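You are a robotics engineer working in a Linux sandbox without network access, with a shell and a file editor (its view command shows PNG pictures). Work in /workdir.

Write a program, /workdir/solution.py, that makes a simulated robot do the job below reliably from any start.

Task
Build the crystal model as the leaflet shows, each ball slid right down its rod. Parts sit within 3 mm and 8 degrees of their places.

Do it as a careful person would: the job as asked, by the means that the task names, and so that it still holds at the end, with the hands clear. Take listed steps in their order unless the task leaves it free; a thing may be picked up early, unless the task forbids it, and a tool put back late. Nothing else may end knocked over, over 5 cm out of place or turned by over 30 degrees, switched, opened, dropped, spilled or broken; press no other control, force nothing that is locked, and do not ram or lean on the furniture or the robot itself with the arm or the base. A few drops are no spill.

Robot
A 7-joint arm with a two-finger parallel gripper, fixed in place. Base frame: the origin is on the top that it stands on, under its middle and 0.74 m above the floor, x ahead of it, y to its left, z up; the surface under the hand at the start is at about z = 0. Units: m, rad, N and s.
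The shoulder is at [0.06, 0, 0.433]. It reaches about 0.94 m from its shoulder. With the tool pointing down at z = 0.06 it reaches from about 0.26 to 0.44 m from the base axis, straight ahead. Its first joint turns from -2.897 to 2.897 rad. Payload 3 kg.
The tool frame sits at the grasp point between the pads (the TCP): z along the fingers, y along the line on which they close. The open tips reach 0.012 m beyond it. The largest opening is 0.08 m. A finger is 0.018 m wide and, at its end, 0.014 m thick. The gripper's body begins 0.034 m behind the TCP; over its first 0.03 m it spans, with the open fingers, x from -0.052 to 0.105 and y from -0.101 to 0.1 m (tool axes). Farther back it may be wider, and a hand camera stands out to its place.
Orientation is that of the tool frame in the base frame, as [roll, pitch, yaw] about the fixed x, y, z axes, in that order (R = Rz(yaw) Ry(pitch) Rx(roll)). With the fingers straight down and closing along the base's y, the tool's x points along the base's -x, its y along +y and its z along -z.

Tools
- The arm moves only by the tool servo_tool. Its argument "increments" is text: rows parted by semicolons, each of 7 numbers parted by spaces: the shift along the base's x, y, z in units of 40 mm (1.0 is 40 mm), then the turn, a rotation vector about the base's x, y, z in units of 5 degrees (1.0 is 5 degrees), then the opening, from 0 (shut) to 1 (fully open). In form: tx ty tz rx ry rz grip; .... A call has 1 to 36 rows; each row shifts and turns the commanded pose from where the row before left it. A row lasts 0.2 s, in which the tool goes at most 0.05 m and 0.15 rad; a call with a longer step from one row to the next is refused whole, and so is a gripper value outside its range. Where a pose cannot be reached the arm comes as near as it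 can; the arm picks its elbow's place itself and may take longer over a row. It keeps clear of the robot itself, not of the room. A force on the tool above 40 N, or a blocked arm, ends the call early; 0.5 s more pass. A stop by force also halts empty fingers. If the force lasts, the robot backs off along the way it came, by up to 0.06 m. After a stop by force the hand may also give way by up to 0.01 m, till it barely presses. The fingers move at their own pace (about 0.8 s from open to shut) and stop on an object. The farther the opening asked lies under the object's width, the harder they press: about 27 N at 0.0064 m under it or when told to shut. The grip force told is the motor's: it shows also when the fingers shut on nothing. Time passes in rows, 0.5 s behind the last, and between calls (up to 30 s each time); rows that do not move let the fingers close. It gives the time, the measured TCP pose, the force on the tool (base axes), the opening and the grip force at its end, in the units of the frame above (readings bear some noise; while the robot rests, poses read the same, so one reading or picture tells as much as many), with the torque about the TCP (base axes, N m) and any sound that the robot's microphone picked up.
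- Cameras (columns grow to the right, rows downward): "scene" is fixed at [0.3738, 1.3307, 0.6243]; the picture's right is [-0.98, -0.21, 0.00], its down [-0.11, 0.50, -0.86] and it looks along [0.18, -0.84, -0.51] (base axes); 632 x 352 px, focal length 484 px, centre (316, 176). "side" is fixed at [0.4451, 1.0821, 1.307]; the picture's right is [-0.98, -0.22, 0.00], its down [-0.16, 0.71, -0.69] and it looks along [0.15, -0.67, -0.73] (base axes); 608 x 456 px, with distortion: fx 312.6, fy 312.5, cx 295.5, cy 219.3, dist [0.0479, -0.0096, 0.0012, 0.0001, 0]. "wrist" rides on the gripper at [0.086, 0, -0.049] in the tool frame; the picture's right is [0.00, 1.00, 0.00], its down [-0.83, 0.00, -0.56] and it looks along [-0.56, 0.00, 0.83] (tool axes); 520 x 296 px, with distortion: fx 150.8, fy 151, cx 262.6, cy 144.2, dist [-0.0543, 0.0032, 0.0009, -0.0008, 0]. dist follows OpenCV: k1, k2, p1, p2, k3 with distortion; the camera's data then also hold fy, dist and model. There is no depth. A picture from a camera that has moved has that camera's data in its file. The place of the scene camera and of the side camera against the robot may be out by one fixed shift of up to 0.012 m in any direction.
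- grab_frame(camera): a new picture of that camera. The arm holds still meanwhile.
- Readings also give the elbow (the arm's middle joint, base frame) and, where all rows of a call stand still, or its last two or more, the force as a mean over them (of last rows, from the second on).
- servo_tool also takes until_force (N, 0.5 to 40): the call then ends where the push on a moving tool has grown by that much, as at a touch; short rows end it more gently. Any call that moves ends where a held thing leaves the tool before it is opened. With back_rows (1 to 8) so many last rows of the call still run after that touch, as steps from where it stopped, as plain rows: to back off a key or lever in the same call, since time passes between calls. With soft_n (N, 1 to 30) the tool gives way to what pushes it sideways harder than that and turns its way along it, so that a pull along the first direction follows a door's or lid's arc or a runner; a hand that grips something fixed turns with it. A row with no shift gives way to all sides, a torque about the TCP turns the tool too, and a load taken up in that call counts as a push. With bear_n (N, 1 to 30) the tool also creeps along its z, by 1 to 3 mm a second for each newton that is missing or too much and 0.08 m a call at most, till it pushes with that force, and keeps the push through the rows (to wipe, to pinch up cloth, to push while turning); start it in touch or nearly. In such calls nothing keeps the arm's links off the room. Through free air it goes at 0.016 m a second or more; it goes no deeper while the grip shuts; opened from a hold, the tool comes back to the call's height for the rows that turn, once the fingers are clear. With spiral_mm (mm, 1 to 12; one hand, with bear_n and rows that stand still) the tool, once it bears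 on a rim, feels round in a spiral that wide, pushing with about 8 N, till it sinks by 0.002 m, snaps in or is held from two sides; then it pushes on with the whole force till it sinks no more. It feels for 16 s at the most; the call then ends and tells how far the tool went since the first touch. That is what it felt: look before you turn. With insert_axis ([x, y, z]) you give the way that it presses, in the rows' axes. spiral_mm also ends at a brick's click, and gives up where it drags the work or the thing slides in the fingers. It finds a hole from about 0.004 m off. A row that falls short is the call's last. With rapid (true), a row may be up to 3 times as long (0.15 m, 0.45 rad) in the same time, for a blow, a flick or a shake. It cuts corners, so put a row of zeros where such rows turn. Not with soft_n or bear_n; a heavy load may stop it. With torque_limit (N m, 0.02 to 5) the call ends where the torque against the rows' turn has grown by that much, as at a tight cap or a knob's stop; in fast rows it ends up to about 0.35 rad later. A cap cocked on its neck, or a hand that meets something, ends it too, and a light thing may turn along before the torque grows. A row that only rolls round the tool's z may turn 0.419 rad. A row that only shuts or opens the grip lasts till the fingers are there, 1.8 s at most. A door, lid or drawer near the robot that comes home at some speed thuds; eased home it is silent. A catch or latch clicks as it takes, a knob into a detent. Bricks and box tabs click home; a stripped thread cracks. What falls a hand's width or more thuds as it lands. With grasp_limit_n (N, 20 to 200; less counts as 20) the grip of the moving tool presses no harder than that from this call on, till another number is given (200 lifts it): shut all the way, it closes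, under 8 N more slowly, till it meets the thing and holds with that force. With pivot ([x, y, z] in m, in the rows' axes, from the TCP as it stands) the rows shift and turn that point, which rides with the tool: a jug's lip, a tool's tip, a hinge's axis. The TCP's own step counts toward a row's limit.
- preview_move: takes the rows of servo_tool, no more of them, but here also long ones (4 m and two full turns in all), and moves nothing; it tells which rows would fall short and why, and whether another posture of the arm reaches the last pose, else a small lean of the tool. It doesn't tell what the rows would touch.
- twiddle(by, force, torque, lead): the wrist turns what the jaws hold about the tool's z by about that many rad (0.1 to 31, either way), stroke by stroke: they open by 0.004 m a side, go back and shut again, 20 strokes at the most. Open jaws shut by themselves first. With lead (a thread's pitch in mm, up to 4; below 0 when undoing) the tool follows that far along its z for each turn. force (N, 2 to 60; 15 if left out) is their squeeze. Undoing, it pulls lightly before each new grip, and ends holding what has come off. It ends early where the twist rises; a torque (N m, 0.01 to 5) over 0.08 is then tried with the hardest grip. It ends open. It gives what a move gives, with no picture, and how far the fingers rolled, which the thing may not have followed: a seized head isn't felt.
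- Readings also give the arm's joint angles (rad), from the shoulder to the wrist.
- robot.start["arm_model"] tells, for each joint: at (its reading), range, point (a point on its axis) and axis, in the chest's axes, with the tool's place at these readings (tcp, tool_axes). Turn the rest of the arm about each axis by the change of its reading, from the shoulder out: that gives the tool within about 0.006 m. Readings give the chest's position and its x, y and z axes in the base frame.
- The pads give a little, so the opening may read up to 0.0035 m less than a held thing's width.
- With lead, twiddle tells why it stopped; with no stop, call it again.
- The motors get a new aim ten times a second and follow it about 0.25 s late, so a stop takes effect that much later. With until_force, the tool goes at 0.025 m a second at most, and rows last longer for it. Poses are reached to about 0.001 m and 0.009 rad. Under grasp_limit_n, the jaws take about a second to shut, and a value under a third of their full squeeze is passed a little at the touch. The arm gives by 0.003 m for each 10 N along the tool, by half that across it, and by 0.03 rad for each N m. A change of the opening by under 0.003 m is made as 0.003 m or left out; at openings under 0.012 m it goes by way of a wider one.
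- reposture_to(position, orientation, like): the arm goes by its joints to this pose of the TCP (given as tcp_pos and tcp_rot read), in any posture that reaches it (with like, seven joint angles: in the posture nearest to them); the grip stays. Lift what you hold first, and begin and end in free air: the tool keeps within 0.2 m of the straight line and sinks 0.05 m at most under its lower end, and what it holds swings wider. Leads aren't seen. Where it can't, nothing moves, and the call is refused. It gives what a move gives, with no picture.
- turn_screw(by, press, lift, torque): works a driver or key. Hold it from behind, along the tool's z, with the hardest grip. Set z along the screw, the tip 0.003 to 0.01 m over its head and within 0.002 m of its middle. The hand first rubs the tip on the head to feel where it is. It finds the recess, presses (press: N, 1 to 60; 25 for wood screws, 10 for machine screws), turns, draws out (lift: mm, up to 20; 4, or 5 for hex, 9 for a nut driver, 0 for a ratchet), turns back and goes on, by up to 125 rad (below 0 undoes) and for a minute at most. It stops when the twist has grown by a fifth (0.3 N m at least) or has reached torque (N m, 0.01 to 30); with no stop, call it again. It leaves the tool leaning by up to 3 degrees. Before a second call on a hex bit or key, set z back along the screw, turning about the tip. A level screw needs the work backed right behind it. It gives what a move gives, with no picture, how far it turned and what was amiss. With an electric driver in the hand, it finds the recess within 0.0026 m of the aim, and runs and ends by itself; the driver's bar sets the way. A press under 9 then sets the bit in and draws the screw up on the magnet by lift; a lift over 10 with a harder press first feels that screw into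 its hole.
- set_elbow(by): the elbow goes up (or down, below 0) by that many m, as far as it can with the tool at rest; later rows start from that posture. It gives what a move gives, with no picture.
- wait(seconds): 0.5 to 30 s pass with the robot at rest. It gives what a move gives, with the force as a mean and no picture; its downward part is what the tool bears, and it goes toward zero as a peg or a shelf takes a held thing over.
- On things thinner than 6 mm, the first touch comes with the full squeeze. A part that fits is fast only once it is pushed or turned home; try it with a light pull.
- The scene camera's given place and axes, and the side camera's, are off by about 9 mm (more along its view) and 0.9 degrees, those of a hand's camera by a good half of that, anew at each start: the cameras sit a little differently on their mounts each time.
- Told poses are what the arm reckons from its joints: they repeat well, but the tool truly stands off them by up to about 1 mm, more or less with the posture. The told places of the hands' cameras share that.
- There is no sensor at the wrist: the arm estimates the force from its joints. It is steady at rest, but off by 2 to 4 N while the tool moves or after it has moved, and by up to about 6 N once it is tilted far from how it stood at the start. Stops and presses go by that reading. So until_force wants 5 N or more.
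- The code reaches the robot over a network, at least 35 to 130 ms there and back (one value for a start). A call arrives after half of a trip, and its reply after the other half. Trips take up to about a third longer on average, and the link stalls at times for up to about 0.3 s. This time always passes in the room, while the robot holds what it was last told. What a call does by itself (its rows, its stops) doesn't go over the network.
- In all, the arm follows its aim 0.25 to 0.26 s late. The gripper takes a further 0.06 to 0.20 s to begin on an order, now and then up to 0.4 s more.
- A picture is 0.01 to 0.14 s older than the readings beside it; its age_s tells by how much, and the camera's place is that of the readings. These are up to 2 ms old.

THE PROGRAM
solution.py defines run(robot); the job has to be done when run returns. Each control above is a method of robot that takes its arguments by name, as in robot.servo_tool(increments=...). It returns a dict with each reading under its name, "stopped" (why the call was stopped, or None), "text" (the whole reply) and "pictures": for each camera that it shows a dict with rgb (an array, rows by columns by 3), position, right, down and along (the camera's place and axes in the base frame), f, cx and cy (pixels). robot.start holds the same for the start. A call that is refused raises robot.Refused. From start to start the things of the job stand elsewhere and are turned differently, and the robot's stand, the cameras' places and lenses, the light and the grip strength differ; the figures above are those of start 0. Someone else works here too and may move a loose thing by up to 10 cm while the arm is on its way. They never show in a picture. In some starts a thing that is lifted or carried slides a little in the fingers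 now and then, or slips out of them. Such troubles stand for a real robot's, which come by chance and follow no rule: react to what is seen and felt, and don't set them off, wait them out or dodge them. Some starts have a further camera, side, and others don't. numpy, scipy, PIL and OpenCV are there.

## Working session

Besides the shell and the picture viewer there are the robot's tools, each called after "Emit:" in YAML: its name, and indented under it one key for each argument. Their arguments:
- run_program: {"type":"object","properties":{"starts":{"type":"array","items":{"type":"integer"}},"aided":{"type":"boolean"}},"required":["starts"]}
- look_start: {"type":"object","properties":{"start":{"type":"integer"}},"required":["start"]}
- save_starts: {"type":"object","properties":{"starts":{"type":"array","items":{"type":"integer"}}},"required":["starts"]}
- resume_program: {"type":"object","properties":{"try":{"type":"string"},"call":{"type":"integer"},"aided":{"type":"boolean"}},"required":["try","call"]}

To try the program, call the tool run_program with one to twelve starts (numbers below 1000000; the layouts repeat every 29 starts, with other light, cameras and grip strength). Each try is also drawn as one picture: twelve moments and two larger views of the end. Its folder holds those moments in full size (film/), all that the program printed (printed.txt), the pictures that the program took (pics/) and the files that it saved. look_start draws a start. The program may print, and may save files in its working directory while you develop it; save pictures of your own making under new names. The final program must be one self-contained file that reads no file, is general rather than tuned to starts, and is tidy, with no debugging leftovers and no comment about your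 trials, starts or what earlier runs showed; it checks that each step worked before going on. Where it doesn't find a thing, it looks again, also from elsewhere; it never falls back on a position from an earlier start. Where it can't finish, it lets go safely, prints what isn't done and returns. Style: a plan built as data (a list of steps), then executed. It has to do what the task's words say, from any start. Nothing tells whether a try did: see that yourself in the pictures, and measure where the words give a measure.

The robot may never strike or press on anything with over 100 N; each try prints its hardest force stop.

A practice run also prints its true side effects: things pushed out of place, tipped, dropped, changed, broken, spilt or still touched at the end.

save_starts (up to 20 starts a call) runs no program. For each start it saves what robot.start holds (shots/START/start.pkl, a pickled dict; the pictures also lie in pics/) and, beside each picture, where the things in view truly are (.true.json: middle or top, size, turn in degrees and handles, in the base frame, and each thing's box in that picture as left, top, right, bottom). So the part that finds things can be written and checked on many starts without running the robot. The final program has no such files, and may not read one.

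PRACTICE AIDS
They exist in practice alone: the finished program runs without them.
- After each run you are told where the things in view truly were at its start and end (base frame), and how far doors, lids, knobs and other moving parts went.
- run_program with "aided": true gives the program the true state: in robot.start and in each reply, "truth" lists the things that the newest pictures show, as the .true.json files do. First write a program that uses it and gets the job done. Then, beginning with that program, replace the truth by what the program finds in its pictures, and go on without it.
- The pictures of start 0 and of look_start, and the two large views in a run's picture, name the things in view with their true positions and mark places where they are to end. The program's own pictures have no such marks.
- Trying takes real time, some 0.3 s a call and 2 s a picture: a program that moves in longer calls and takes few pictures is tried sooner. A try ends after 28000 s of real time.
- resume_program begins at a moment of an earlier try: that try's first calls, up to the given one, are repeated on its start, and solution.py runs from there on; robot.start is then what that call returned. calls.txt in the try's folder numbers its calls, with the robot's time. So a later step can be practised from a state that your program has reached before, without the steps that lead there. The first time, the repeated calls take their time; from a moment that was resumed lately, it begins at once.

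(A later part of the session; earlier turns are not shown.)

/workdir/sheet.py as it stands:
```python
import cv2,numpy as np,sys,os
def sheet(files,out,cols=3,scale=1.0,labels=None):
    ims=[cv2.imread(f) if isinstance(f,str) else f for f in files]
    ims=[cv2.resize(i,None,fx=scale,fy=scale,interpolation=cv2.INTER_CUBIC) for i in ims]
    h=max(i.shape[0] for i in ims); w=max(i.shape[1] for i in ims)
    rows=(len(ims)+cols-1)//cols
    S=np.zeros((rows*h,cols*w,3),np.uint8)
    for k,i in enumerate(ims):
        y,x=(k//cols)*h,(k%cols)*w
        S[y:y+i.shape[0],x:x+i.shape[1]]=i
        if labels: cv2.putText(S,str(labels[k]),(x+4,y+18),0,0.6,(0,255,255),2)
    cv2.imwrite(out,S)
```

View /workdir/pics/s0.png

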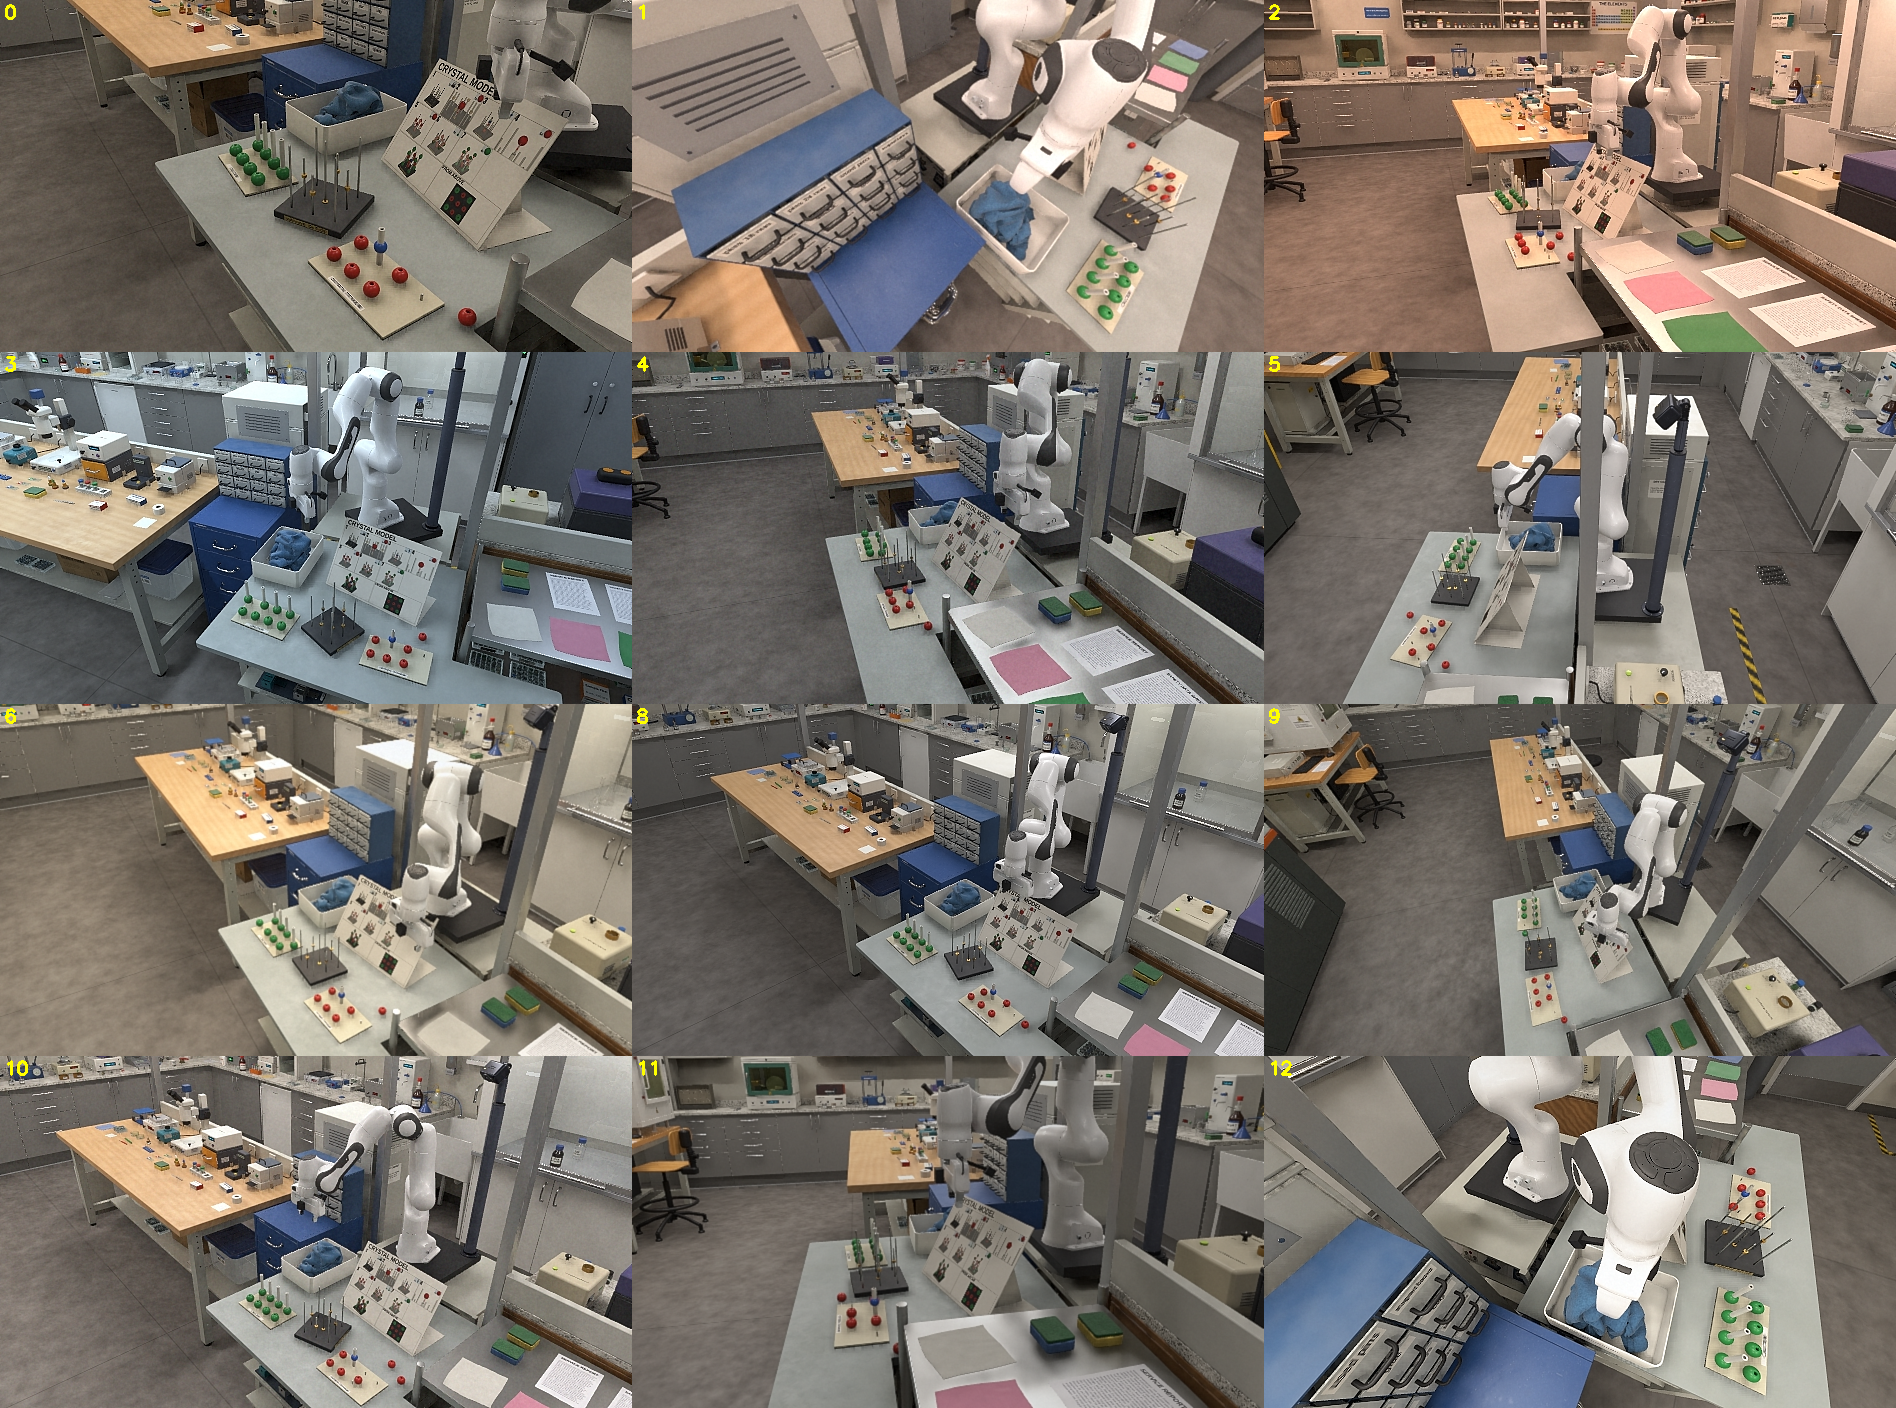

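View /workdir/pics/s1.png

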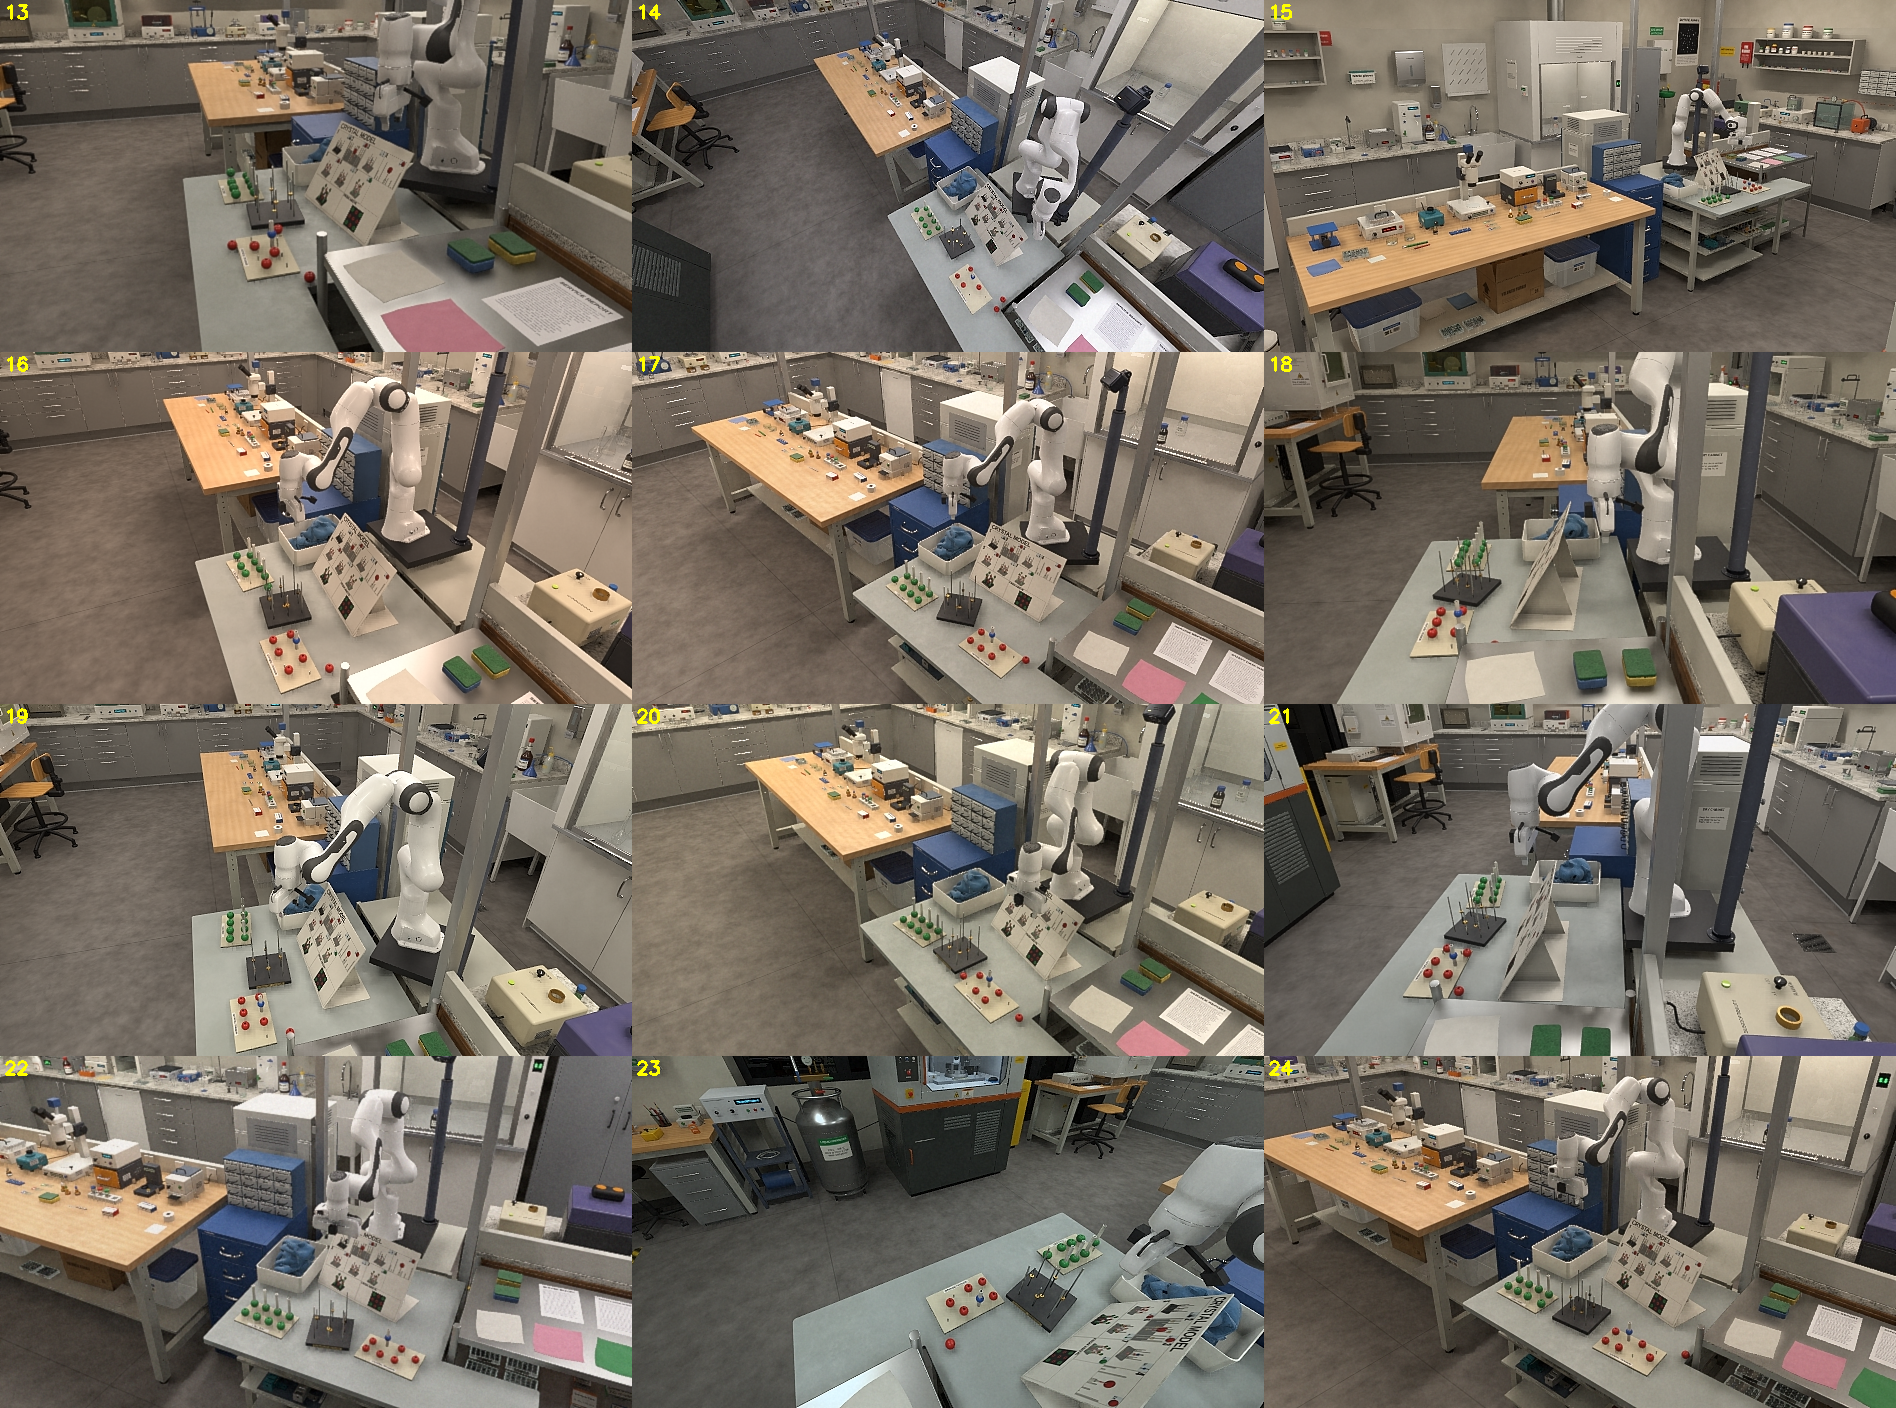

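```bash
cd /workdir; cat > layouts.py <<'E'
import json,pickle,os,glob,numpy as np,cv2
ids=sorted(int(d) for d in os.listdir('shots'))
def things(i):
    out={}
    for f in glob.glob(f'shots/{i}/pics/*.true.json'):
        for x in json.load(open(f))['things']:
            out[(x['name'],tuple(x['centre']))]=x
    return list(out.values())
if __name__=='__main__':
  from sheet import sheet
  ims=[]
  for i in ids:
    T=things(i)
    im=np.full((360,300,3),255,np.uint8)
    P=lambda x,y:(int(20+x*270),int(210-y*240))
    P=lambda x,y:(int(30+x*240),int(200-y*240))
    cv2.circle(im,P(0.06,0),5,(0,0,0),-1)
    cv2.circle(im,P(0.06,0),int(0.8*240),(200,200,200),1)
    s=pickle.load(open(f'shots/{i}/start.pkl','rb'))
    cv2.drawMarker(im,P(*s['tcp_pos'][:2]),(0,0,0),cv2.MARKER_CROSS,8)
    for x in T:
        n=x['name'];c=x['centre']
        if 'base' in n:
            b=cv2.boxPoints(((c[0],c[1]),(0.17,0.17),x['yaw']))
            cv2.polylines(im,[np.array([P(*p) for p in b])],True,(0,0,0))
        elif 'ball' in n:
            col=(0,0,255) if 'red' in n else (255,0,0) if 'blue' in n else (0,200,0) if 'plain' in n else (0,100,0)
            cv2.circle(im,P(*c[:2]),4,col,-1)
        else: print(i,x)
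    R=[np.hypot(x['centre'][0]-0.06,x['centre'][1]) for x in T if 'ball' in x['name']]
    print(i,len(T),'rmax %.3f rmin %.3f'%(max(R),min(R)),[(x['name'],x['centre'],x['tilt'],x['size']) for x in T if 'ball' in x['name'] and (x['foot_top_z'][0]<0.005 or x['tilt'])])
    ims.append(im)
  sheet(ims,'pics/lay.png',cols=6,labels=ids)
E
python3 layouts.py
```

```text
0 16 rmax 0.815 rmin 0.676 [('red ball', [0.259, 0.7, 0.013], 0, [0.03, 0.029, 0.027])]
1 16 rmax 0.785 rmin 0.637 [('red ball', [0.591, 0.351, 0.013], 0, [0.03, 0.029, 0.027])]
2 16 rmax 0.810 rmin 0.633 [('red ball', [0.632, 0.28, 0.013], 180, [0.03, 0.029, 0.027]), ('red ball', [0.639, 0.456, 0.013], 0, [0.03, 0.029, 0.027])]
3 16 rmax 0.801 rmin 0.684 [('red ball', [0.218, 0.666, 0.013], 0, [0.03, 0.029, 0.027])]
4 16 rmax 0.788 rmin 0.680 [('red ball', [0.695, 0.45, 0.013], 0, [0.03, 0.029, 0.027])]
5 16 rmax 0.806 rmin 0.654 [('red ball', [0.627, 0.414, 0.013], 0, [0.03, 0.029, 0.027]), ('red ball', [0.846, 0.18, 0.013], 180, [0.03, 0.029, 0.027])]
6 16 rmax 0.806 rmin 0.628 [('red ball', [0.597, 0.326, 0.013], 0, [0.03, 0.029, 0.027])]
8 16 rmax 0.819 rmin 0.664 [('red ball', [0.713, 0.494, 0.013], 0, [0.03, 0.029, 0.027])]
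9 16 rmax 0.829 rmin 0.671 [('plain green ball', [0.568, -0.536, 0.017], 0, [0.036, 0.034, 0.033]), ('red ball', [0.852, -0.102, 0.013], 0, [0.03, 0.029, 0.027])]
10 16 rmax 0.781 rmin 0.650 [('red ball', [0.602, 0.359, 0.013], 0, [0.03, 0.029, 0.027]), ('red ball', [0.636, 0.433, 0.013], 0, [0.03, 0.029, 0.027])]
11 16 rmax 0.780 rmin 0.647 [('red ball', [0.66, 0.414, 0.013], 180, [0.03, 0.029, 0.027]), ('red ball', [0.807, 0.103, 0.014], 80, [0.03, 0.029, 0.027])]
12 16 rmax 0.818 rmin 0.657 [('red ball', [0.743, 0.45, 0.013], 0, [0.03, 0.029, 0.027])]
13 16 rmax 0.824 rmin 0.675 [('plain green ball', [0.829, 0.252, 0.017], 101, [0.036, 0.034, 0.033]), ('red ball', [0.183, 0.761, 0.013], 0, [0.03, 0.029, 0.027]), ('red ball', [0.46, 0.72, 0.013], 0, [0.03, 0.029, 0.027])]
14 {'name': 'crystal model leaflet', 'centre': [0.258, 0.333, 0.133], 'size': [0.42, 0.193, 0.265], 'yaw': 126.0, 'tilt': 0, 'foot_top_z': [0.0, 0.265], 'box': [333, 181, 396, 267]}
14 16 rmax 0.800 rmin 0.675 [('red ball', [0.169, 0.734, 0.013], 0, [0.03, 0.029, 0.027]), ('red ball', [0.199, 0.788, 0.013], 180, [0.03, 0.029, 0.027])]
15 16 rmax 0.841 rmin 0.610 [('plain green ball', [0.699, 0.381, 0.017], 0, [0.036, 0.034, 0.033]), ('red ball', [0.255, 0.578, 0.013], 0, [0.03, 0.029, 0.027])]
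16 16 rmax 0.843 rmin 0.635 [('plain green ball', [0.701, 0.029, 0.017], 0, [0.036, 0.034, 0.033]), ('red ball', [0.643, 0.496, 0.013], 0, [0.03, 0.029, 0.027])]
17 16 rmax 0.801 rmin 0.676 [('red ball', [0.218, 0.756, 0.013], 0, [0.03, 0.029, 0.027])]
18 16 rmax 0.788 rmin 0.659 [('red ball', [0.59, 0.391, 0.013], 0, [0.03, 0.029, 0.027])]
19 16 rmax 0.841 rmin 0.653 [('red ball', [0.273, 0.617, 0.013], 180, [0.03, 0.029, 0.027])]
20 16 rmax 0.789 rmin 0.650 [('red ball', [0.725, 0.411, 0.013], 0, [0.03, 0.029, 0.027]), ('red ball', [0.762, 0.123, 0.014], 65, [0.03, 0.029, 0.027])]
21 16 rmax 0.788 rmin 0.648 [('red ball', [0.653, 0.39, 0.013], 0, [0.03, 0.029, 0.027])]
22 16 rmax 0.797 rmin 0.671 []
23 16 rmax 0.831 rmin 0.637 [('long-stemmed green ball', [0.722, -0.231, 0.055], 0, [0.036, 0.034, 0.11]), ('red ball', [0.643, 0.515, 0.014], 80, [0.03, 0.029, 0.027])]
24 16 rmax 0.817 rmin 0.646 [('red ball', [0.652, 0.519, 0.014], 100, [0.03, 0.029, 0.027])]
25 16 rmax 0.822 rmin 0.694 [('red ball', [0.699, 0.363, 0.014], 80, [0.03, 0.029, 0.027])]
26 16 rmax 0.810 rmin 0.655 [('red ball', [0.612, 0.401, 0.013], 0, [0.03, 0.029, 0.027])]
27 {'name': 'blue lab t-shirt', 'centre': [0.503, 0.024, 0.048], 'corners': [[0.652, 0.084, 0.011], [0.514, 0.156, 0.006], [0.404, 0.016, 0.065], [0.516, -0.09, 0.007]], 'top_z': 0.148, 'own_corners': [[0.575, -0.036, 0.008], [0.482, 0.018, 0.006], [0.651, 0.059, 0.016], [0.509, -0.067, 0.005]], 'lies_open': 0.12, 'neck': [0.447, 0.126, 0.008], 'box': [303, 188, 339, 217]}
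27 {'name': 'laundry basket', 'centre': [0.513, 0.046, 0.045], 'size': [0.3, 0.23, 0.09], 'yaw': 45.0, 'tilt': 0, 'foot_top_z': [0.0, 0.09], 'box': [298, 186, 349, 226]}
27 {'name': 'crystal model leaflet', 'centre': [0.233, 0.349, 0.133], 'size': [0.42, 0.193, 0.265], 'yaw': 137.0, 'tilt': 0, 'foot_top_z': [0.0, 0.265], 'box': [320, 206, 386, 297]}
27 15 rmax 0.798 rmin 0.656 [('green ball board', [0.69, 0.339, 0.017], 0, [0.23, 0.14, 0.034])]
28 16 rmax 0.810 rmin 0.636 [('red ball', [0.583, 0.413, 0.013], 0, [0.03, 0.029, 0.027])]
36 16 rmax 0.801 rmin 0.643 [('red ball', [0.201, 0.627, 0.013], 0, [0.03, 0.029, 0.027])]
```

View /workdir/pics/lay.png

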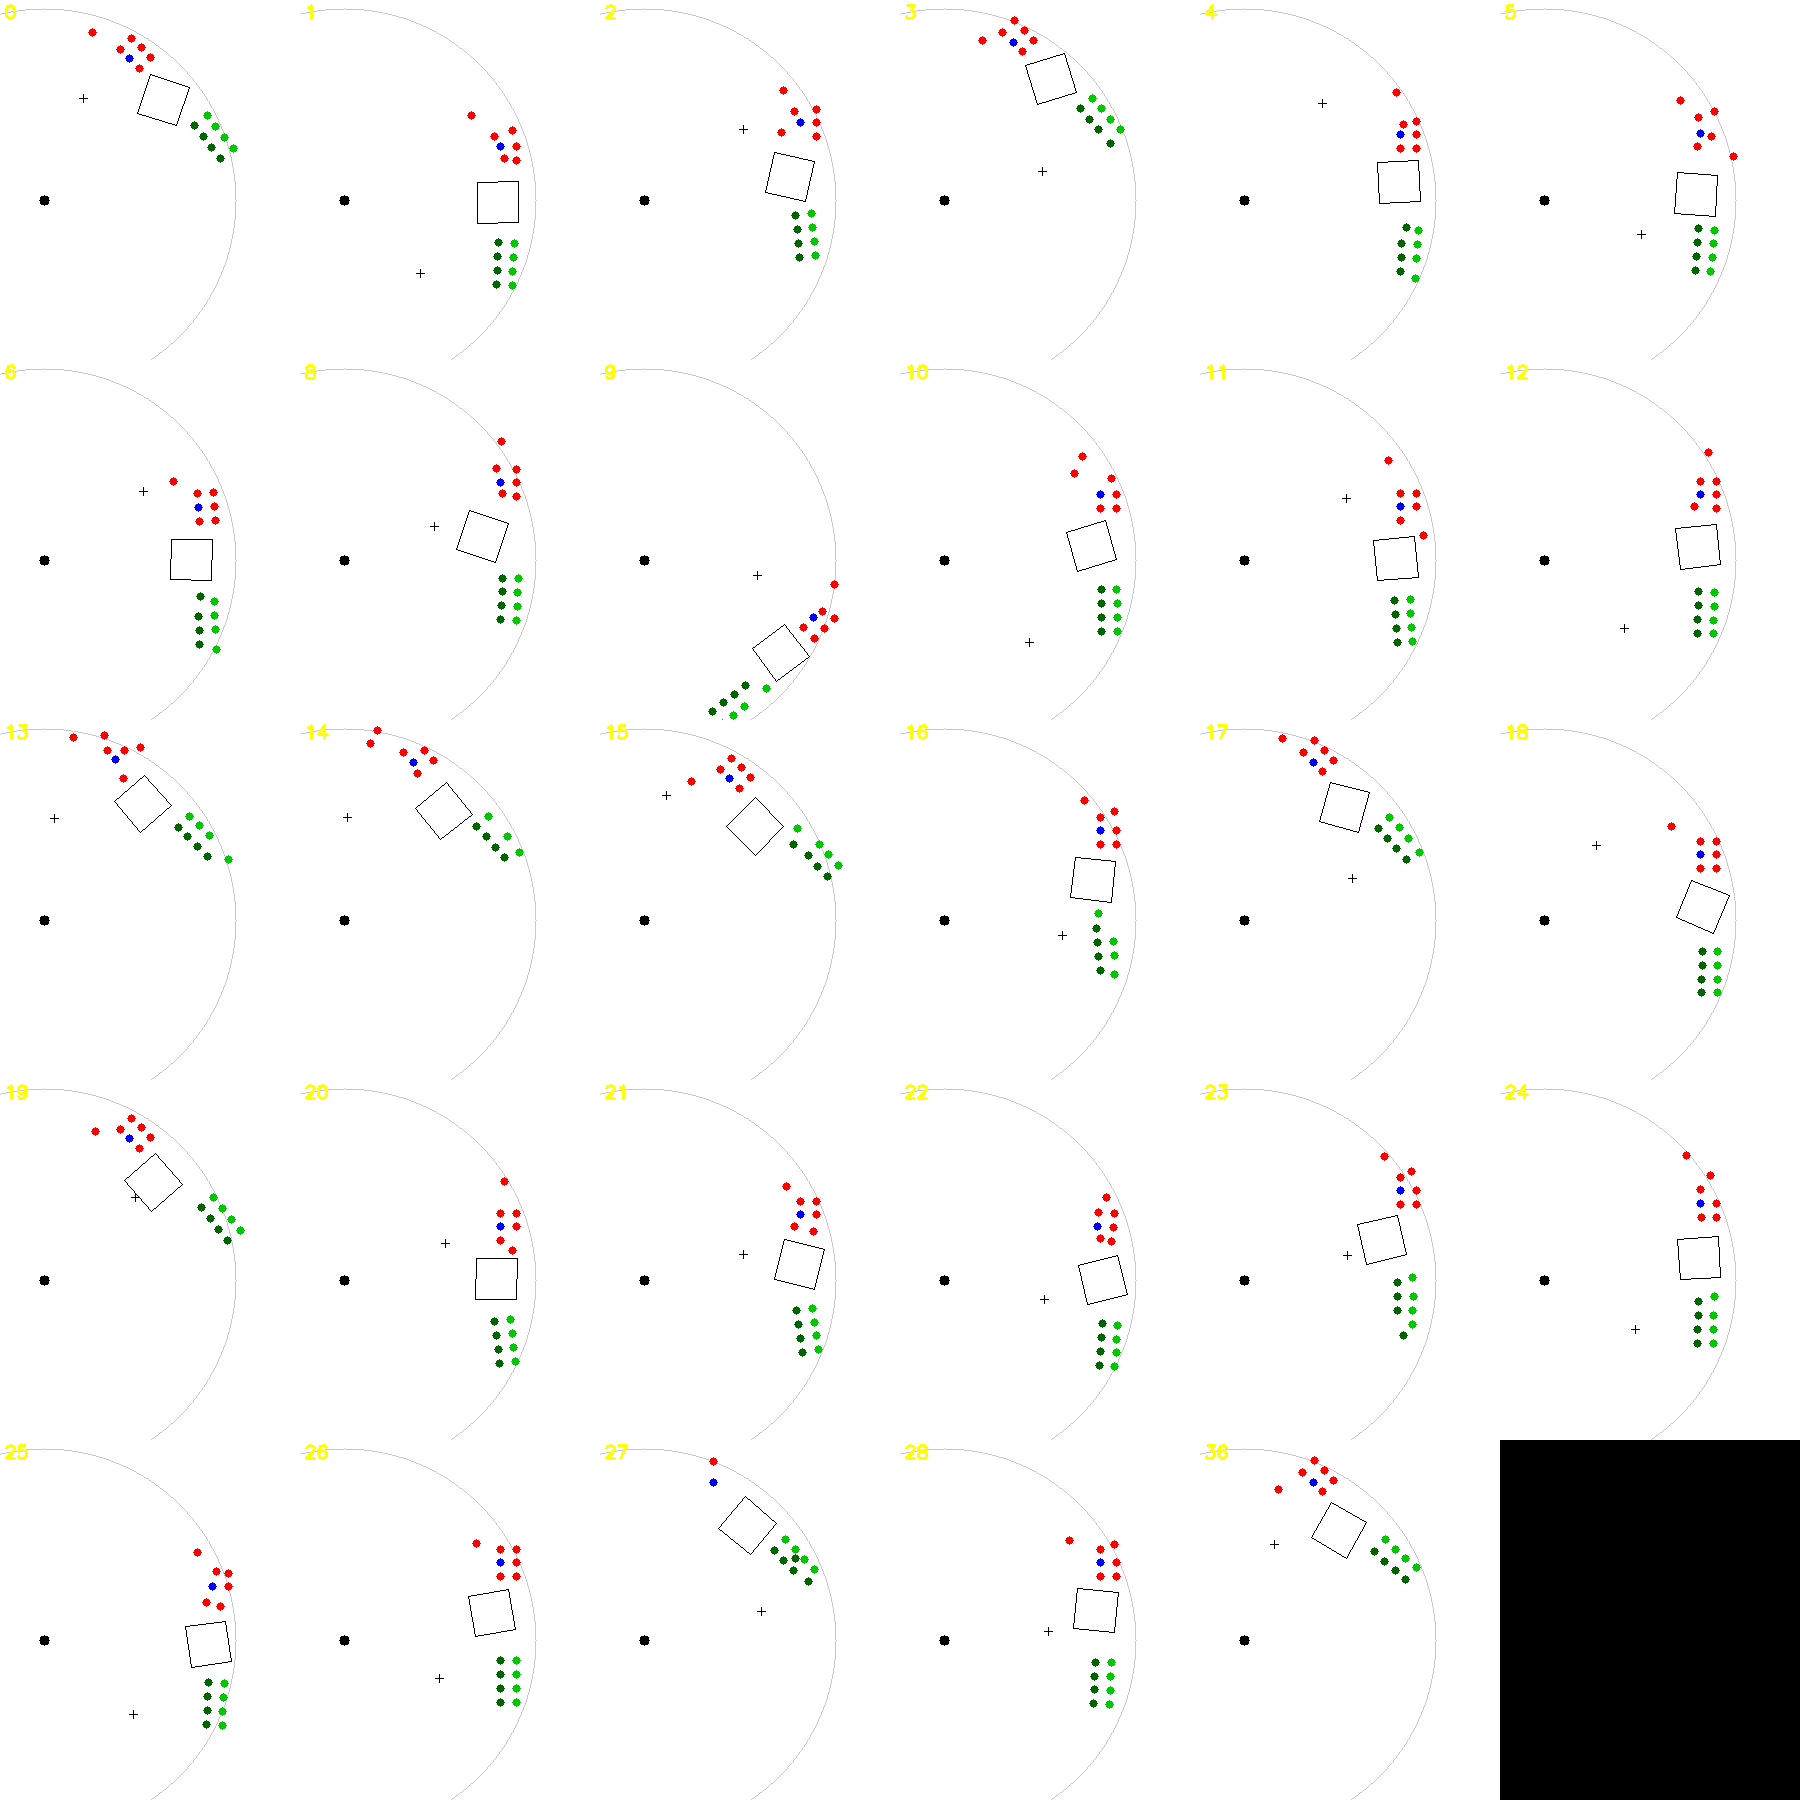

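```bash
cd /workdir; mkdir -p dev; cat > dev/lib0.py <<'E'
import numpy as np, cv2, pickle, time
from scipy.spatial.transform import Rotation as Rot
np.set_printoptions(precision=4,suppress=True,linewidth=160)
def pose(r): return np.array(r['tcp_pos']), Rot.from_euler('xyz',r['tcp_rot']).as_matrix()
def ori(az,tilt):
    # camera side points along az; fingers lean towards az by tilt
    a=np.radians(az);t=np.radians(tilt)
    u=np.array([np.cos(a),np.sin(a),0]);w=np.array([0,0,1.])
    z=u*np.sin(t)-w*np.cos(t); x=u*np.cos(t)+w*np.sin(t)
    return np.column_stack([x,np.cross(z,x),z])
class A:
    def __init__(s,robot):
        s.robot=robot;s.r=robot.start;s.g=1.0;s.log=[]
    def rows(s,dp,rv,n):
        return [list(dp/n/0.04)+list(np.degrees(rv)/n/5)+[s.g] for _ in range(n)]
    def send(s,rows,**k):
        for i in range(0,len(rows),36):
            t=time.time()
            s.r=s.robot.servo_tool(increments=';'.join(' '.join('%.5f'%v for v in r) for r in rows[i:i+36]),**k)
            s.dt=time.time()-t
            if s.r['stopped']: print('STOP',s.r['stopped']);break
        return s.r
    def go(s,p=None,R=None,step=0.035,say=True,**k):
        p0,R0=pose(s.r)
        p=p0 if p is None else np.array(p,float); R=R0 if R is None else R
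        rv=Rot.from_matrix(R@R0.T).as_rotvec()
        n=int(max(1,np.ceil(np.linalg.norm(p-p0)/step),np.ceil(np.linalg.norm(rv)/0.12)))
        s.send(s.rows(p-p0,rv,n),**k)
        p1,R1=pose(s.r)
        if say: print('go',p,'err',(p1-p)*1000,np.degrees(Rot.from_matrix(R1@R.T).as_rotvec()),'F',s.r['contact_force'],'q',s.r['joint angles'],'t',s.r['time_s'],'dt %.1f'%s.dt,list(s.r.get('pictures',{})))
    def spin(s,deg):
        n=int(np.ceil(abs(deg)/8))
        s.send(s.rows(np.zeros(3),np.radians([0,0,deg]),n))
    def grip(s,g,n=1,**k):
        s.g=g; s.send(s.rows(np.zeros(3),np.zeros(3),n),**k); print('grip',g,s.r['gripper_width'],s.r['gripper_force'],s.r['contact_force'])
    def shot(s,cam='wrist'):
        r=s.robot.grab_frame(camera=cam); s.log.append(dict(r=r,arm={k:v for k,v in s.r.items() if k!='pictures'})); return r
    def save(s): pickle.dump(s.log,open('log.pkl','wb'))
def pol(r,az,z,side=0):
    a=np.radians(az); return np.array([0.06+r*np.cos(a)-side*np.sin(a),r*np.sin(a)+side*np.cos(a),z])
E
cat dev/lib0.py > solution.py; cat >> solution.py <<'E'
def run(robot):
    a=A(robot)
    print(robot.start.get('truth'))
    print([m for m in dir(robot) if not m.startswith('_')])
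    p,R=pose(a.r)
    a.go(p+[0,0,0.11])
    print(a.r['text'],list(a.r))
    a.go(pol(0.55,50,0.40),ori(50+180,0))
    a.spin(180)
    print(a.r['joint angles'])
    a.go(pol(0.55,50,0.36),ori(45,0))
    r=a.shot(); print(r['text'],list(r))
    a.go(pol(0.68,40,0.32),ori(45,20));a.shot()
    a.go(pol(0.70,20,0.26),ori(20,25));a.shot()
    a.go(pol(0.70,60,0.26),ori(60,25));a.shot()
    for side in (0.13,0.0,-0.12):
        a.go(pol(0.44,53,0.30,side),ori(45,-15));a.shot()
        a.go(pol(0.47,53,0.23,side),ori(45,-15));a.shot()
        a.go(pol(0.47,53,0.30,side),ori(45,-15))
    a.go(pol(0.61,40,0.24),ori(40,0));a.shot()
    a.go(pol(0.64,40,0.20),ori(40,20));a.shot()
    a.go(pol(0.64,40,0.26),ori(40,20))
    a.go(pol(0.71,58,0.26),ori(58,25))
    a.go(pol(0.745,58,0.08),ori(58,25));a.shot()
    a.go(pol(0.71,58,0.26),ori(58,25))
    a.save()
E
```

```text
(no output)
```

Emit:
run_program:
  starts: [0]
  aided: true

```text
start 0: the program ran to its end; ended at 43 s after 35 calls; force stops 0; side effects: none; picture: runs/003_start0/film.png
truly, at the start (base frame, m): crystal model base middle [0.557, 0.416, 0.088], turned 162.0 degrees; long-stemmed green ball middle [0.795, 0.175, 0.063], turned 129.0 degrees; plain green ball middle [0.846, 0.216, 0.025], turned 129.0 degrees; long-stemmed green ball middle [0.758, 0.22, 0.063], turned 129.0 degrees; plain green ball middle [0.81, 0.262, 0.025], turned 129.0 degrees; long-stemmed green ball middle [0.722, 0.266, 0.063], turned 129.0 degrees; plain green ball middle [0.774, 0.307, 0.025], turned 129.0 degrees; long-stemmed green ball middle [0.686, 0.311, 0.063], turned 129.0 degrees; plain green ball middle [0.738, 0.352, 0.025], turned 129.0 degrees; red ball middle [0.457, 0.547, 0.021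], turned 135.0 degrees; red ball middle [0.375, 0.629, 0.021], turned 135.0 degrees; red ball middle [0.259, 0.7, 0.013], turned 29.0 degrees; red ball middle [0.504, 0.593, 0.021], turned 135.0 degrees; red ball middle [0.463, 0.634, 0.021], turned 135.0 degrees; red ball middle [0.422, 0.675, 0.021], turned 135.0 degrees; two-stemmed blue ball middle [0.416, 0.588, 0.05], turned 135.0 degrees
truly, at the end (base frame, m): crystal model base middle [0.557, 0.416, 0.088], turned 162.0 degrees; long-stemmed green ball middle [0.795, 0.175, 0.063], turned 129.0 degrees; plain green ball middle [0.846, 0.216, 0.025], turned 129.0 degrees; long-stemmed green ball middle [0.758, 0.22, 0.063], turned 129.0 degrees; plain green ball middle [0.81, 0.262, 0.025], turned 129.0 degrees; long-stemmed green ball middle [0.722, 0.266, 0.063], turned 129.0 degrees; plain green ball middle [0.774, 0.307, 0.025], turned 129.0 degrees; long-stemmed green ball middle [0.686, 0.311, 0.063], turned 129.0 degrees; plain green ball middle [0.738, 0.352, 0.025], turned 129.0 degrees; red ball middle [0.457, 0.547, 0.021], turned 135.0 degrees; red ball middle [0.375, 0.629, 0.021], turned 135.0 degrees; red ball middle [0.259, 0.7, 0.013], turned 29.0 degrees; red ball middle [0.504, 0.593, 0.021], turned 135.0 degrees; red ball middle [0.463, 0.634, 0.021], turned 135.0 degrees; red ball middle [0.422, 0.675, 0.021], turned 135.0 degrees; two-stemmed blue ball middle [0.416, 0.588, 0.05], turned 135.0 degrees
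.0253 -0.2623] F [0.8, -1.8, 0.2] q [1.138, 0.049, 0.04, 2.335, 0.12, 0.997, -2.822] t 19.4 dt 1.6 []
go [0.239  0.4536 0.23  ] err [-0.1304  0.0054 -0.6   ] [-0.0714  0.351   0.3245] F [1.0, -0.2, -2.7] q [1.201, 0.267, -0.033, 2.255, 0.141, 0.874, -2.871] t 20.7 dt 0.9 []
go [0.239  0.4536 0.3   ] err [-0.5304 -0.4946  0.5   ] [ 0.0103 -0.1353 -0.1712] F [2.8, -2.3, 0.0] q [1.187, 0.127, -0.023, 2.232, 0.113, 1.028, -2.829] t 22.0 dt 0.9 []
go [0.3248 0.3514 0.3   ] err [ 0.1014 -0.6996 -0.4   ] [ 0.096  -0.0499 -0.2035] F [1.7, 1.8, -0.9] q [1.037, 0.01, -0.124, 2.384, 0.04, 1.005, -3.039] t 23.4 dt 1.0 []
go [0.3429 0.3754 0.23  ] err [0.6469 1.5413 0.1   ] [-0.2296 -0.0519  0.3172] F [2.3, 0.2, 0.0] q [1.019, 0.236, -0.101, 2.3, 0.07, 0.871, -3.067] t 24.6 dt 0.9 []
go [0.3429 0.3754 0.3   ] err [-0.9531 -0.7587  0.8   ] [ 0.2136  0.0676 -0.1332] F [1.2, 0.5, -0.5] q [1.005, 0.087, -0.093, 2.283, 0.052, 1.03, -3.044] t 25.7 dt 0.7 []
go [0.4206 0.2792 0.3   ] err [ 0.5651  0.1182 -0.5   ] [ 0.1326  0.1486 -0.1334] F [2.0, 0.7, -0.5] q [0.86, 0.058, -0.194, 2.325, -0.019, 1.019, -3.248] t 27.8 dt 1.5 []
go [0.4387 0.3031 0.23  ] err [ 0.0107 -0.7409  0.6   ] [-0.2627 -0.4097  0.3334] F [2.5, 0.5, -2.4] q [0.942, 0.271, -0.258, 2.257, 0.042, 0.881, -3.278] t 29.9 dt 1.3 []
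go [0.4387 0.3031 0.3   ] err [ 0.3107  0.9591 -1.2   ] [ 0.0921  0.1891 -0.1335] F [1.7, -0.4, 0.8] q [0.93, 0.141, -0.251, 2.218, 0.012, 1.049, -3.255] t 31.7 dt 1.3 []
go [0.5273 0.3921 0.24  ] err [ 0.4129 -0.2004  1.    ] [-0.1875  0.3661 -0.1225] F [1.7, -1.5, -0.8] q [0.927, 0.452, -0.239, 1.983, 0.159, 0.731, -3.246] t 33.1 dt 1.0 []
go [0.5503 0.4114 0.2   ] err [-0.8684  0.0159 -0.9   ] [ 0.2517 -0.083   0.0435] F [0.1, -2.8, -0.1] q [0.841, 0.539, -0.113, 2.11, 0.272, 0.147, -3.348] t 34.4 dt 0.9 []
go [0.5503 0.4114 0.26  ] err [-0.2684  0.1159  0.    ] [-0.3151 -0.2605  0.0729] F [1.1, -0.2, -1.1] q [0.888, 0.407, -0.176, 2.129, 0.19, 0.267, -3.278] t 35.5 dt 0.8 []
go [0.4362 0.6021 0.26  ] err [ 0.9573 -1.0141  0.5   ] [ 0.1617 -0.1377 -0.203 ] F [1.2, -0.8, 0.0] q [1.103, 0.559, -0.087, 1.906, 0.14, 0.241, -3.239] t 38.3 dt 2.1 []
go [0.4548 0.6318 0.08  ] err [-1.2899  0.8042 -0.3   ] [-0.0537  0.0582  0.337 ] F [1.9, -1.0, -0.6] q [1.054, 1.042, -0.03, 1.574, 0.138, 0.091, -3.248] t 40.8 dt 1.6 []
go [0.4362 0.6021 0.26  ] err [-0.6427 -1.5141 -0.2   ] [ 0.1616 -0.1379 -0.3176] F [2.4, -1.6, 0.5] q [1.101, 0.557, -0.084, 1.911, 0.133, 0.237, -3.231] t 42.7 dt 1.1 []
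```

```bash
cd /workdir; ls runs/003_start0 runs/003_start0/pics runs/003_start0/film; cut -c1-400 runs/003_start0/printed.txt | head -60; head -5 runs/003_start0/calls.txt | cut -c1-200; python3 -c "
from sheet import *
import glob
f=sorted(glob.glob('runs/003_start0/pics/*wrist.png'))
sheet(f[1:13],'pics/a.png',cols=3,scale=1.25,labels=[x[-13:-10] for x in f[1:13]])"
```

```text
runs/003_start0:
calls.txt
film
film.png
log.pkl
pics
printed.txt
solution.py

runs/003_start0/film:
00_0s.png
01_9s.png
02_9s.png
03_14s.png
04_19s.png
05_25s.png
06_25s.png
07_30s.png
08_36s.png
09_41s.png
10_41s.png
11_43s.png

runs/003_start0/pics:
000_scene.json
000_scene.png
000_side.json
000_side.png
000_wrist.json
000_wrist.png
006_wrist.json
006_wrist.png
008_wrist.json
008_wrist.png
010_wrist.json
010_wrist.png
013_wrist.json
013_wrist.png
016_wrist.json
016_wrist.png
018_wrist.json
018_wrist.png
021_wrist.json
021_wrist.png
024_wrist.json
024_wrist.png
027_wrist.json
027_wrist.png
030_wrist.json
030_wrist.png
033_wrist.json
033_wrist.png
035_wrist.json
035_wrist.png
041_wrist.json
041_wrist.png
[{'name': 'crystal model base', 'centre': [0.557, 0.416, 0.088], 'size': [0.17, 0.17, 0.176], 'yaw': 162.0, 'tilt': 0, 'foot_top_z': [0.0, 0.176]}, {'name': 'long-stemmed green ball', 'centre': [0.795, 0.175, 0.063], 'size': [0.036, 0.034, 0.11], 'yaw': 129.0, 'tilt': 0, 'foot_top_z': [0.008, 0.118]}, {'name': 'plain green ball', 'centre': [0.846, 0.216, 0.025], 'size': [0.036, 0.034, 0.033], 'yaw
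['Refused', 'start']
go [0.2249 0.4209 0.4011] err [ 0.4 -0.4  0.4] [0. 0. 0.] F [1.4, -1.6, 0.0] q [1.138, -0.253, 0.056, 2.431, 0.017, 0.96, 1.183] t 1.4 dt 1.1 []
time_s: 1.4
tcp_pos: [0.2253, 0.4205, 0.4015]
tcp_rot: [3.138, 0.0, -3.141]
contact_force: [1.4, -1.6, 0.0]
moment: [0.18, 0.08, -0.29]
gripper_width: 0.0801
gripper_force: 0.0
joint angles: [1.138, -0.253, 0.056, 2.431, 0.017, 0.96, 1.183]
elbow: [0.0558, 0.0018, 0.7599]
joints allow a turn about the tool's z of: [0.873, -5.585]
chest position: [-0.0001, 0.0, 0.433]
chest axes: [[1.0, 0.0, 0.0], [0.0, 1.0, 0.0], [0.0, 0.0, 1.0]] ['stopped', 'text', 'time_s', 'tcp_pos', 'tcp_rot', 'contact_force', 'moment', 'gripper_width', 'gripper_force', 'joint angles', 'elbow', "joints allow a turn about the tool's z of", 'chest position', 'chest axes', 'truth', 'pictures']
go [0.4135 0.4213 0.4   ] err [-1.0332  0.4756 -0.2   ] [-0.1908  0.1291  0.2251] F [-0.1, -2.4, -0.5] q [1.009, 0.04, -0.136, 2.103, 0.007, 1.002, -0.009] t 3.6 dt 1.6 []
[0.881, 0.038, -0.007, 2.105, 0.002, 0.998, -3.142]
go [0.4135 0.4213 0.36  ] err [ 0.3668 -0.0244 -0.6   ] [-0.1456  0.1785  0.0344] F [2.5, -0.5, -0.5] q [0.876, 0.089, -0.003, 2.15, 0.002, 0.906, -3.056] t 9.7 dt 0.9 []
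taken ['stopped', 'text', 'taken', 'truth', 'pictures']
go [0.5809 0.4371 0.32  ] err [ 0.5898 -0.3956  0.7   ] [0.0579 0.0633 0.0657] F [0.5, 0.1, 0.4] q [0.698, 0.384, -0.002, 1.962, 0.077, 0.449, -3.293] t 11.4 dt 1.2 []
go [0.7178 0.2394 0.26  ] err [-0.6848  0.5859 -0.5   ] [ 0.1104 -0.0614  0.1495] F [0.5, -0.8, -0.1] q [0.483, 0.539, -0.122, 1.946, 0.216, 0.225, -3.302] t 13.7 dt 1.6 []
go [0.41   0.6062 0.26  ] err [ 0.5     0.1822 -0.8   ] [-0.1645 -0.3603 -0.3672] F [1.1, -1.6, -0.9] q [1.077, 0.536, -0.03, 1.946, 0.017, 0.223, -3.145] t 17.2 dt 2.4 []
go [0.221  0.4296 0.3   ] err [ 0.324  -0.0356  0.7   ] [ 0.3338  0.0253 -0.2623] F [0.8, -1.8, 0.2] q [1.138, 0.049, 0.04, 2.335, 0.12, 0.997, -2.822] t 19.4 dt 1.6 []
go [0.239  0.4536 0.23  ] err [-0.1304  0.0054 -0.6   ] [-0.0714  0.351   0.3245] F [1.0, -0.2, -2.7] q [1.201, 0.267, -0.033, 2.255, 0.141, 0.874, -2.871] t 20.7 dt 0.9 []
go [0.239  0.4536 0.3   ] err [-0.5304 -0.4946  0.5   ] [ 0.0103 -0.1353 -0.1712] F [2.8, -2.3, 0.0] q [1.187, 0.127, -0.023, 2.232, 0.113, 1.028, -2.829] t 22.0 dt 0.9 []
go [0.3248 0.3514 0.3   ] err [ 0.1014 -0.6996 -0.4   ] [ 0.096  -0.0499 -0.2035] F [1.7, 1.8, -0.9] q [1.037, 0.01, -0.124, 2.384, 0.04, 1.005, -3.039] t 23.4 dt 1.0 []
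go [0.3429 0.3754 0.23  ] err [0.6469 1.5413 0.1   ] [-0.2296 -0.0519  0.3172] F [2.3, 0.2, 0.0] q [1.019, 0.236, -0.101, 2.3, 0.07, 0.871, -3.067] t 24.6 dt 0.9 []
go [0.3429 0.3754 0.3   ] err [-0.9531 -0.7587  0.8   ] [ 0.2136  0.0676 -0.1332] F [1.2, 0.5, -0.5] q [1.005, 0.087, -0.093, 2.283, 0.052, 1.03, -3.044] t 25.7 dt 0.7 []
go [0.4206 0.2792 0.3   ] err [ 0.5651  0.1182 -0.5   ] [ 0.1326  0.1486 -0.1334] F [2.0, 0.7, -0.5] q [0.86, 0.058, -0.194, 2.325, -0.019, 1.019, -3.248] t 27.8 dt 1.5 []
go [0.4387 0.3031 0.23  ] err [ 0.0107 -0.7409  0.6   ] [-0.2627 -0.4097  0.3334] F [2.5, 0.5, -2.4] q [0.942, 0.271, -0.258, 2.257, 0.042, 0.881, -3.278] t 29.9 dt 1.3 []
go [0.4387 0.3031 0.3   ] err [ 0.3107  0.9591 -1.2   ] [ 0.0921  0.1891 -0.1335] F [1.7, -0.4, 0.8] q [0.93, 0.141, -0.251, 2.218, 0.012, 1.049, -3.255] t 31.7 dt 1.3 []
go [0.5273 0.3921 0.24  ] err [ 0.4129 -0.2004  1.    ] [-0.1875  0.3661 -0.1225] F [1.7, -1.5, -0.8] q [0.927, 0.452, -0.239, 1.983, 0.159, 0.731, -3.246] t 33.1 dt 1.0 []
go [0.5503 0.4114 0.2   ] err [-0.8684  0.0159 -0.9   ] [ 0.2517 -0.083   0.0435] F [0.1, -2.8, -0.1] q [0.841, 0.539, -0.113, 2.11, 0.272, 0.147, -3.348] t 34.4 dt 0.9 []
go [0.5503 0.4114 0.26  ] err [-0.2684  0.1159  0.    ] [-0.3151 -0.2605  0.0729] F [1.1, -0.2, -1.1] q [0.888, 0.407, -0.176, 2.129, 0.19, 0.267, -3.278] t 35.5 dt 0.8 []
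go [0.4362 0.6021 0.26  ] err [ 0.9573 -1.0141  0.5   ] [ 0.1617 -0.1377 -0.203 ] F [1.2, -0.8, 0.0] q [1.103, 0.559, -0.087, 1.906, 0.14, 0.241, -3.239] t 38.3 dt 2.1 []
go [0.4548 0.6318 0.08  ] err [-1.2899  0.8042 -0.3   ] [-0.0537  0.0582  0.337 ] F [1.9, -1.0, -0.6] q [1.054, 1.042, -0.03, 1.574, 0.138, 0.091, -3.248] t 40.8 dt 1.6 []
go [0.4362 0.6021 0.26  ] err [-0.6427 -1.5141 -0.2   ] [ 0.1616 -0.1379 -0.3176] F [2.4, -1.6, 0.5] q [1.101, 0.557, -0.084, 1.911, 0.133, 0.237, -3.231] t 42.7 dt 1.1 []
1 1.4 s servo_tool
2 3.6 s servo_tool
3 8.8 s servo_tool
4 9.7 s servo_tool
5 9.8 s grab_frame
```

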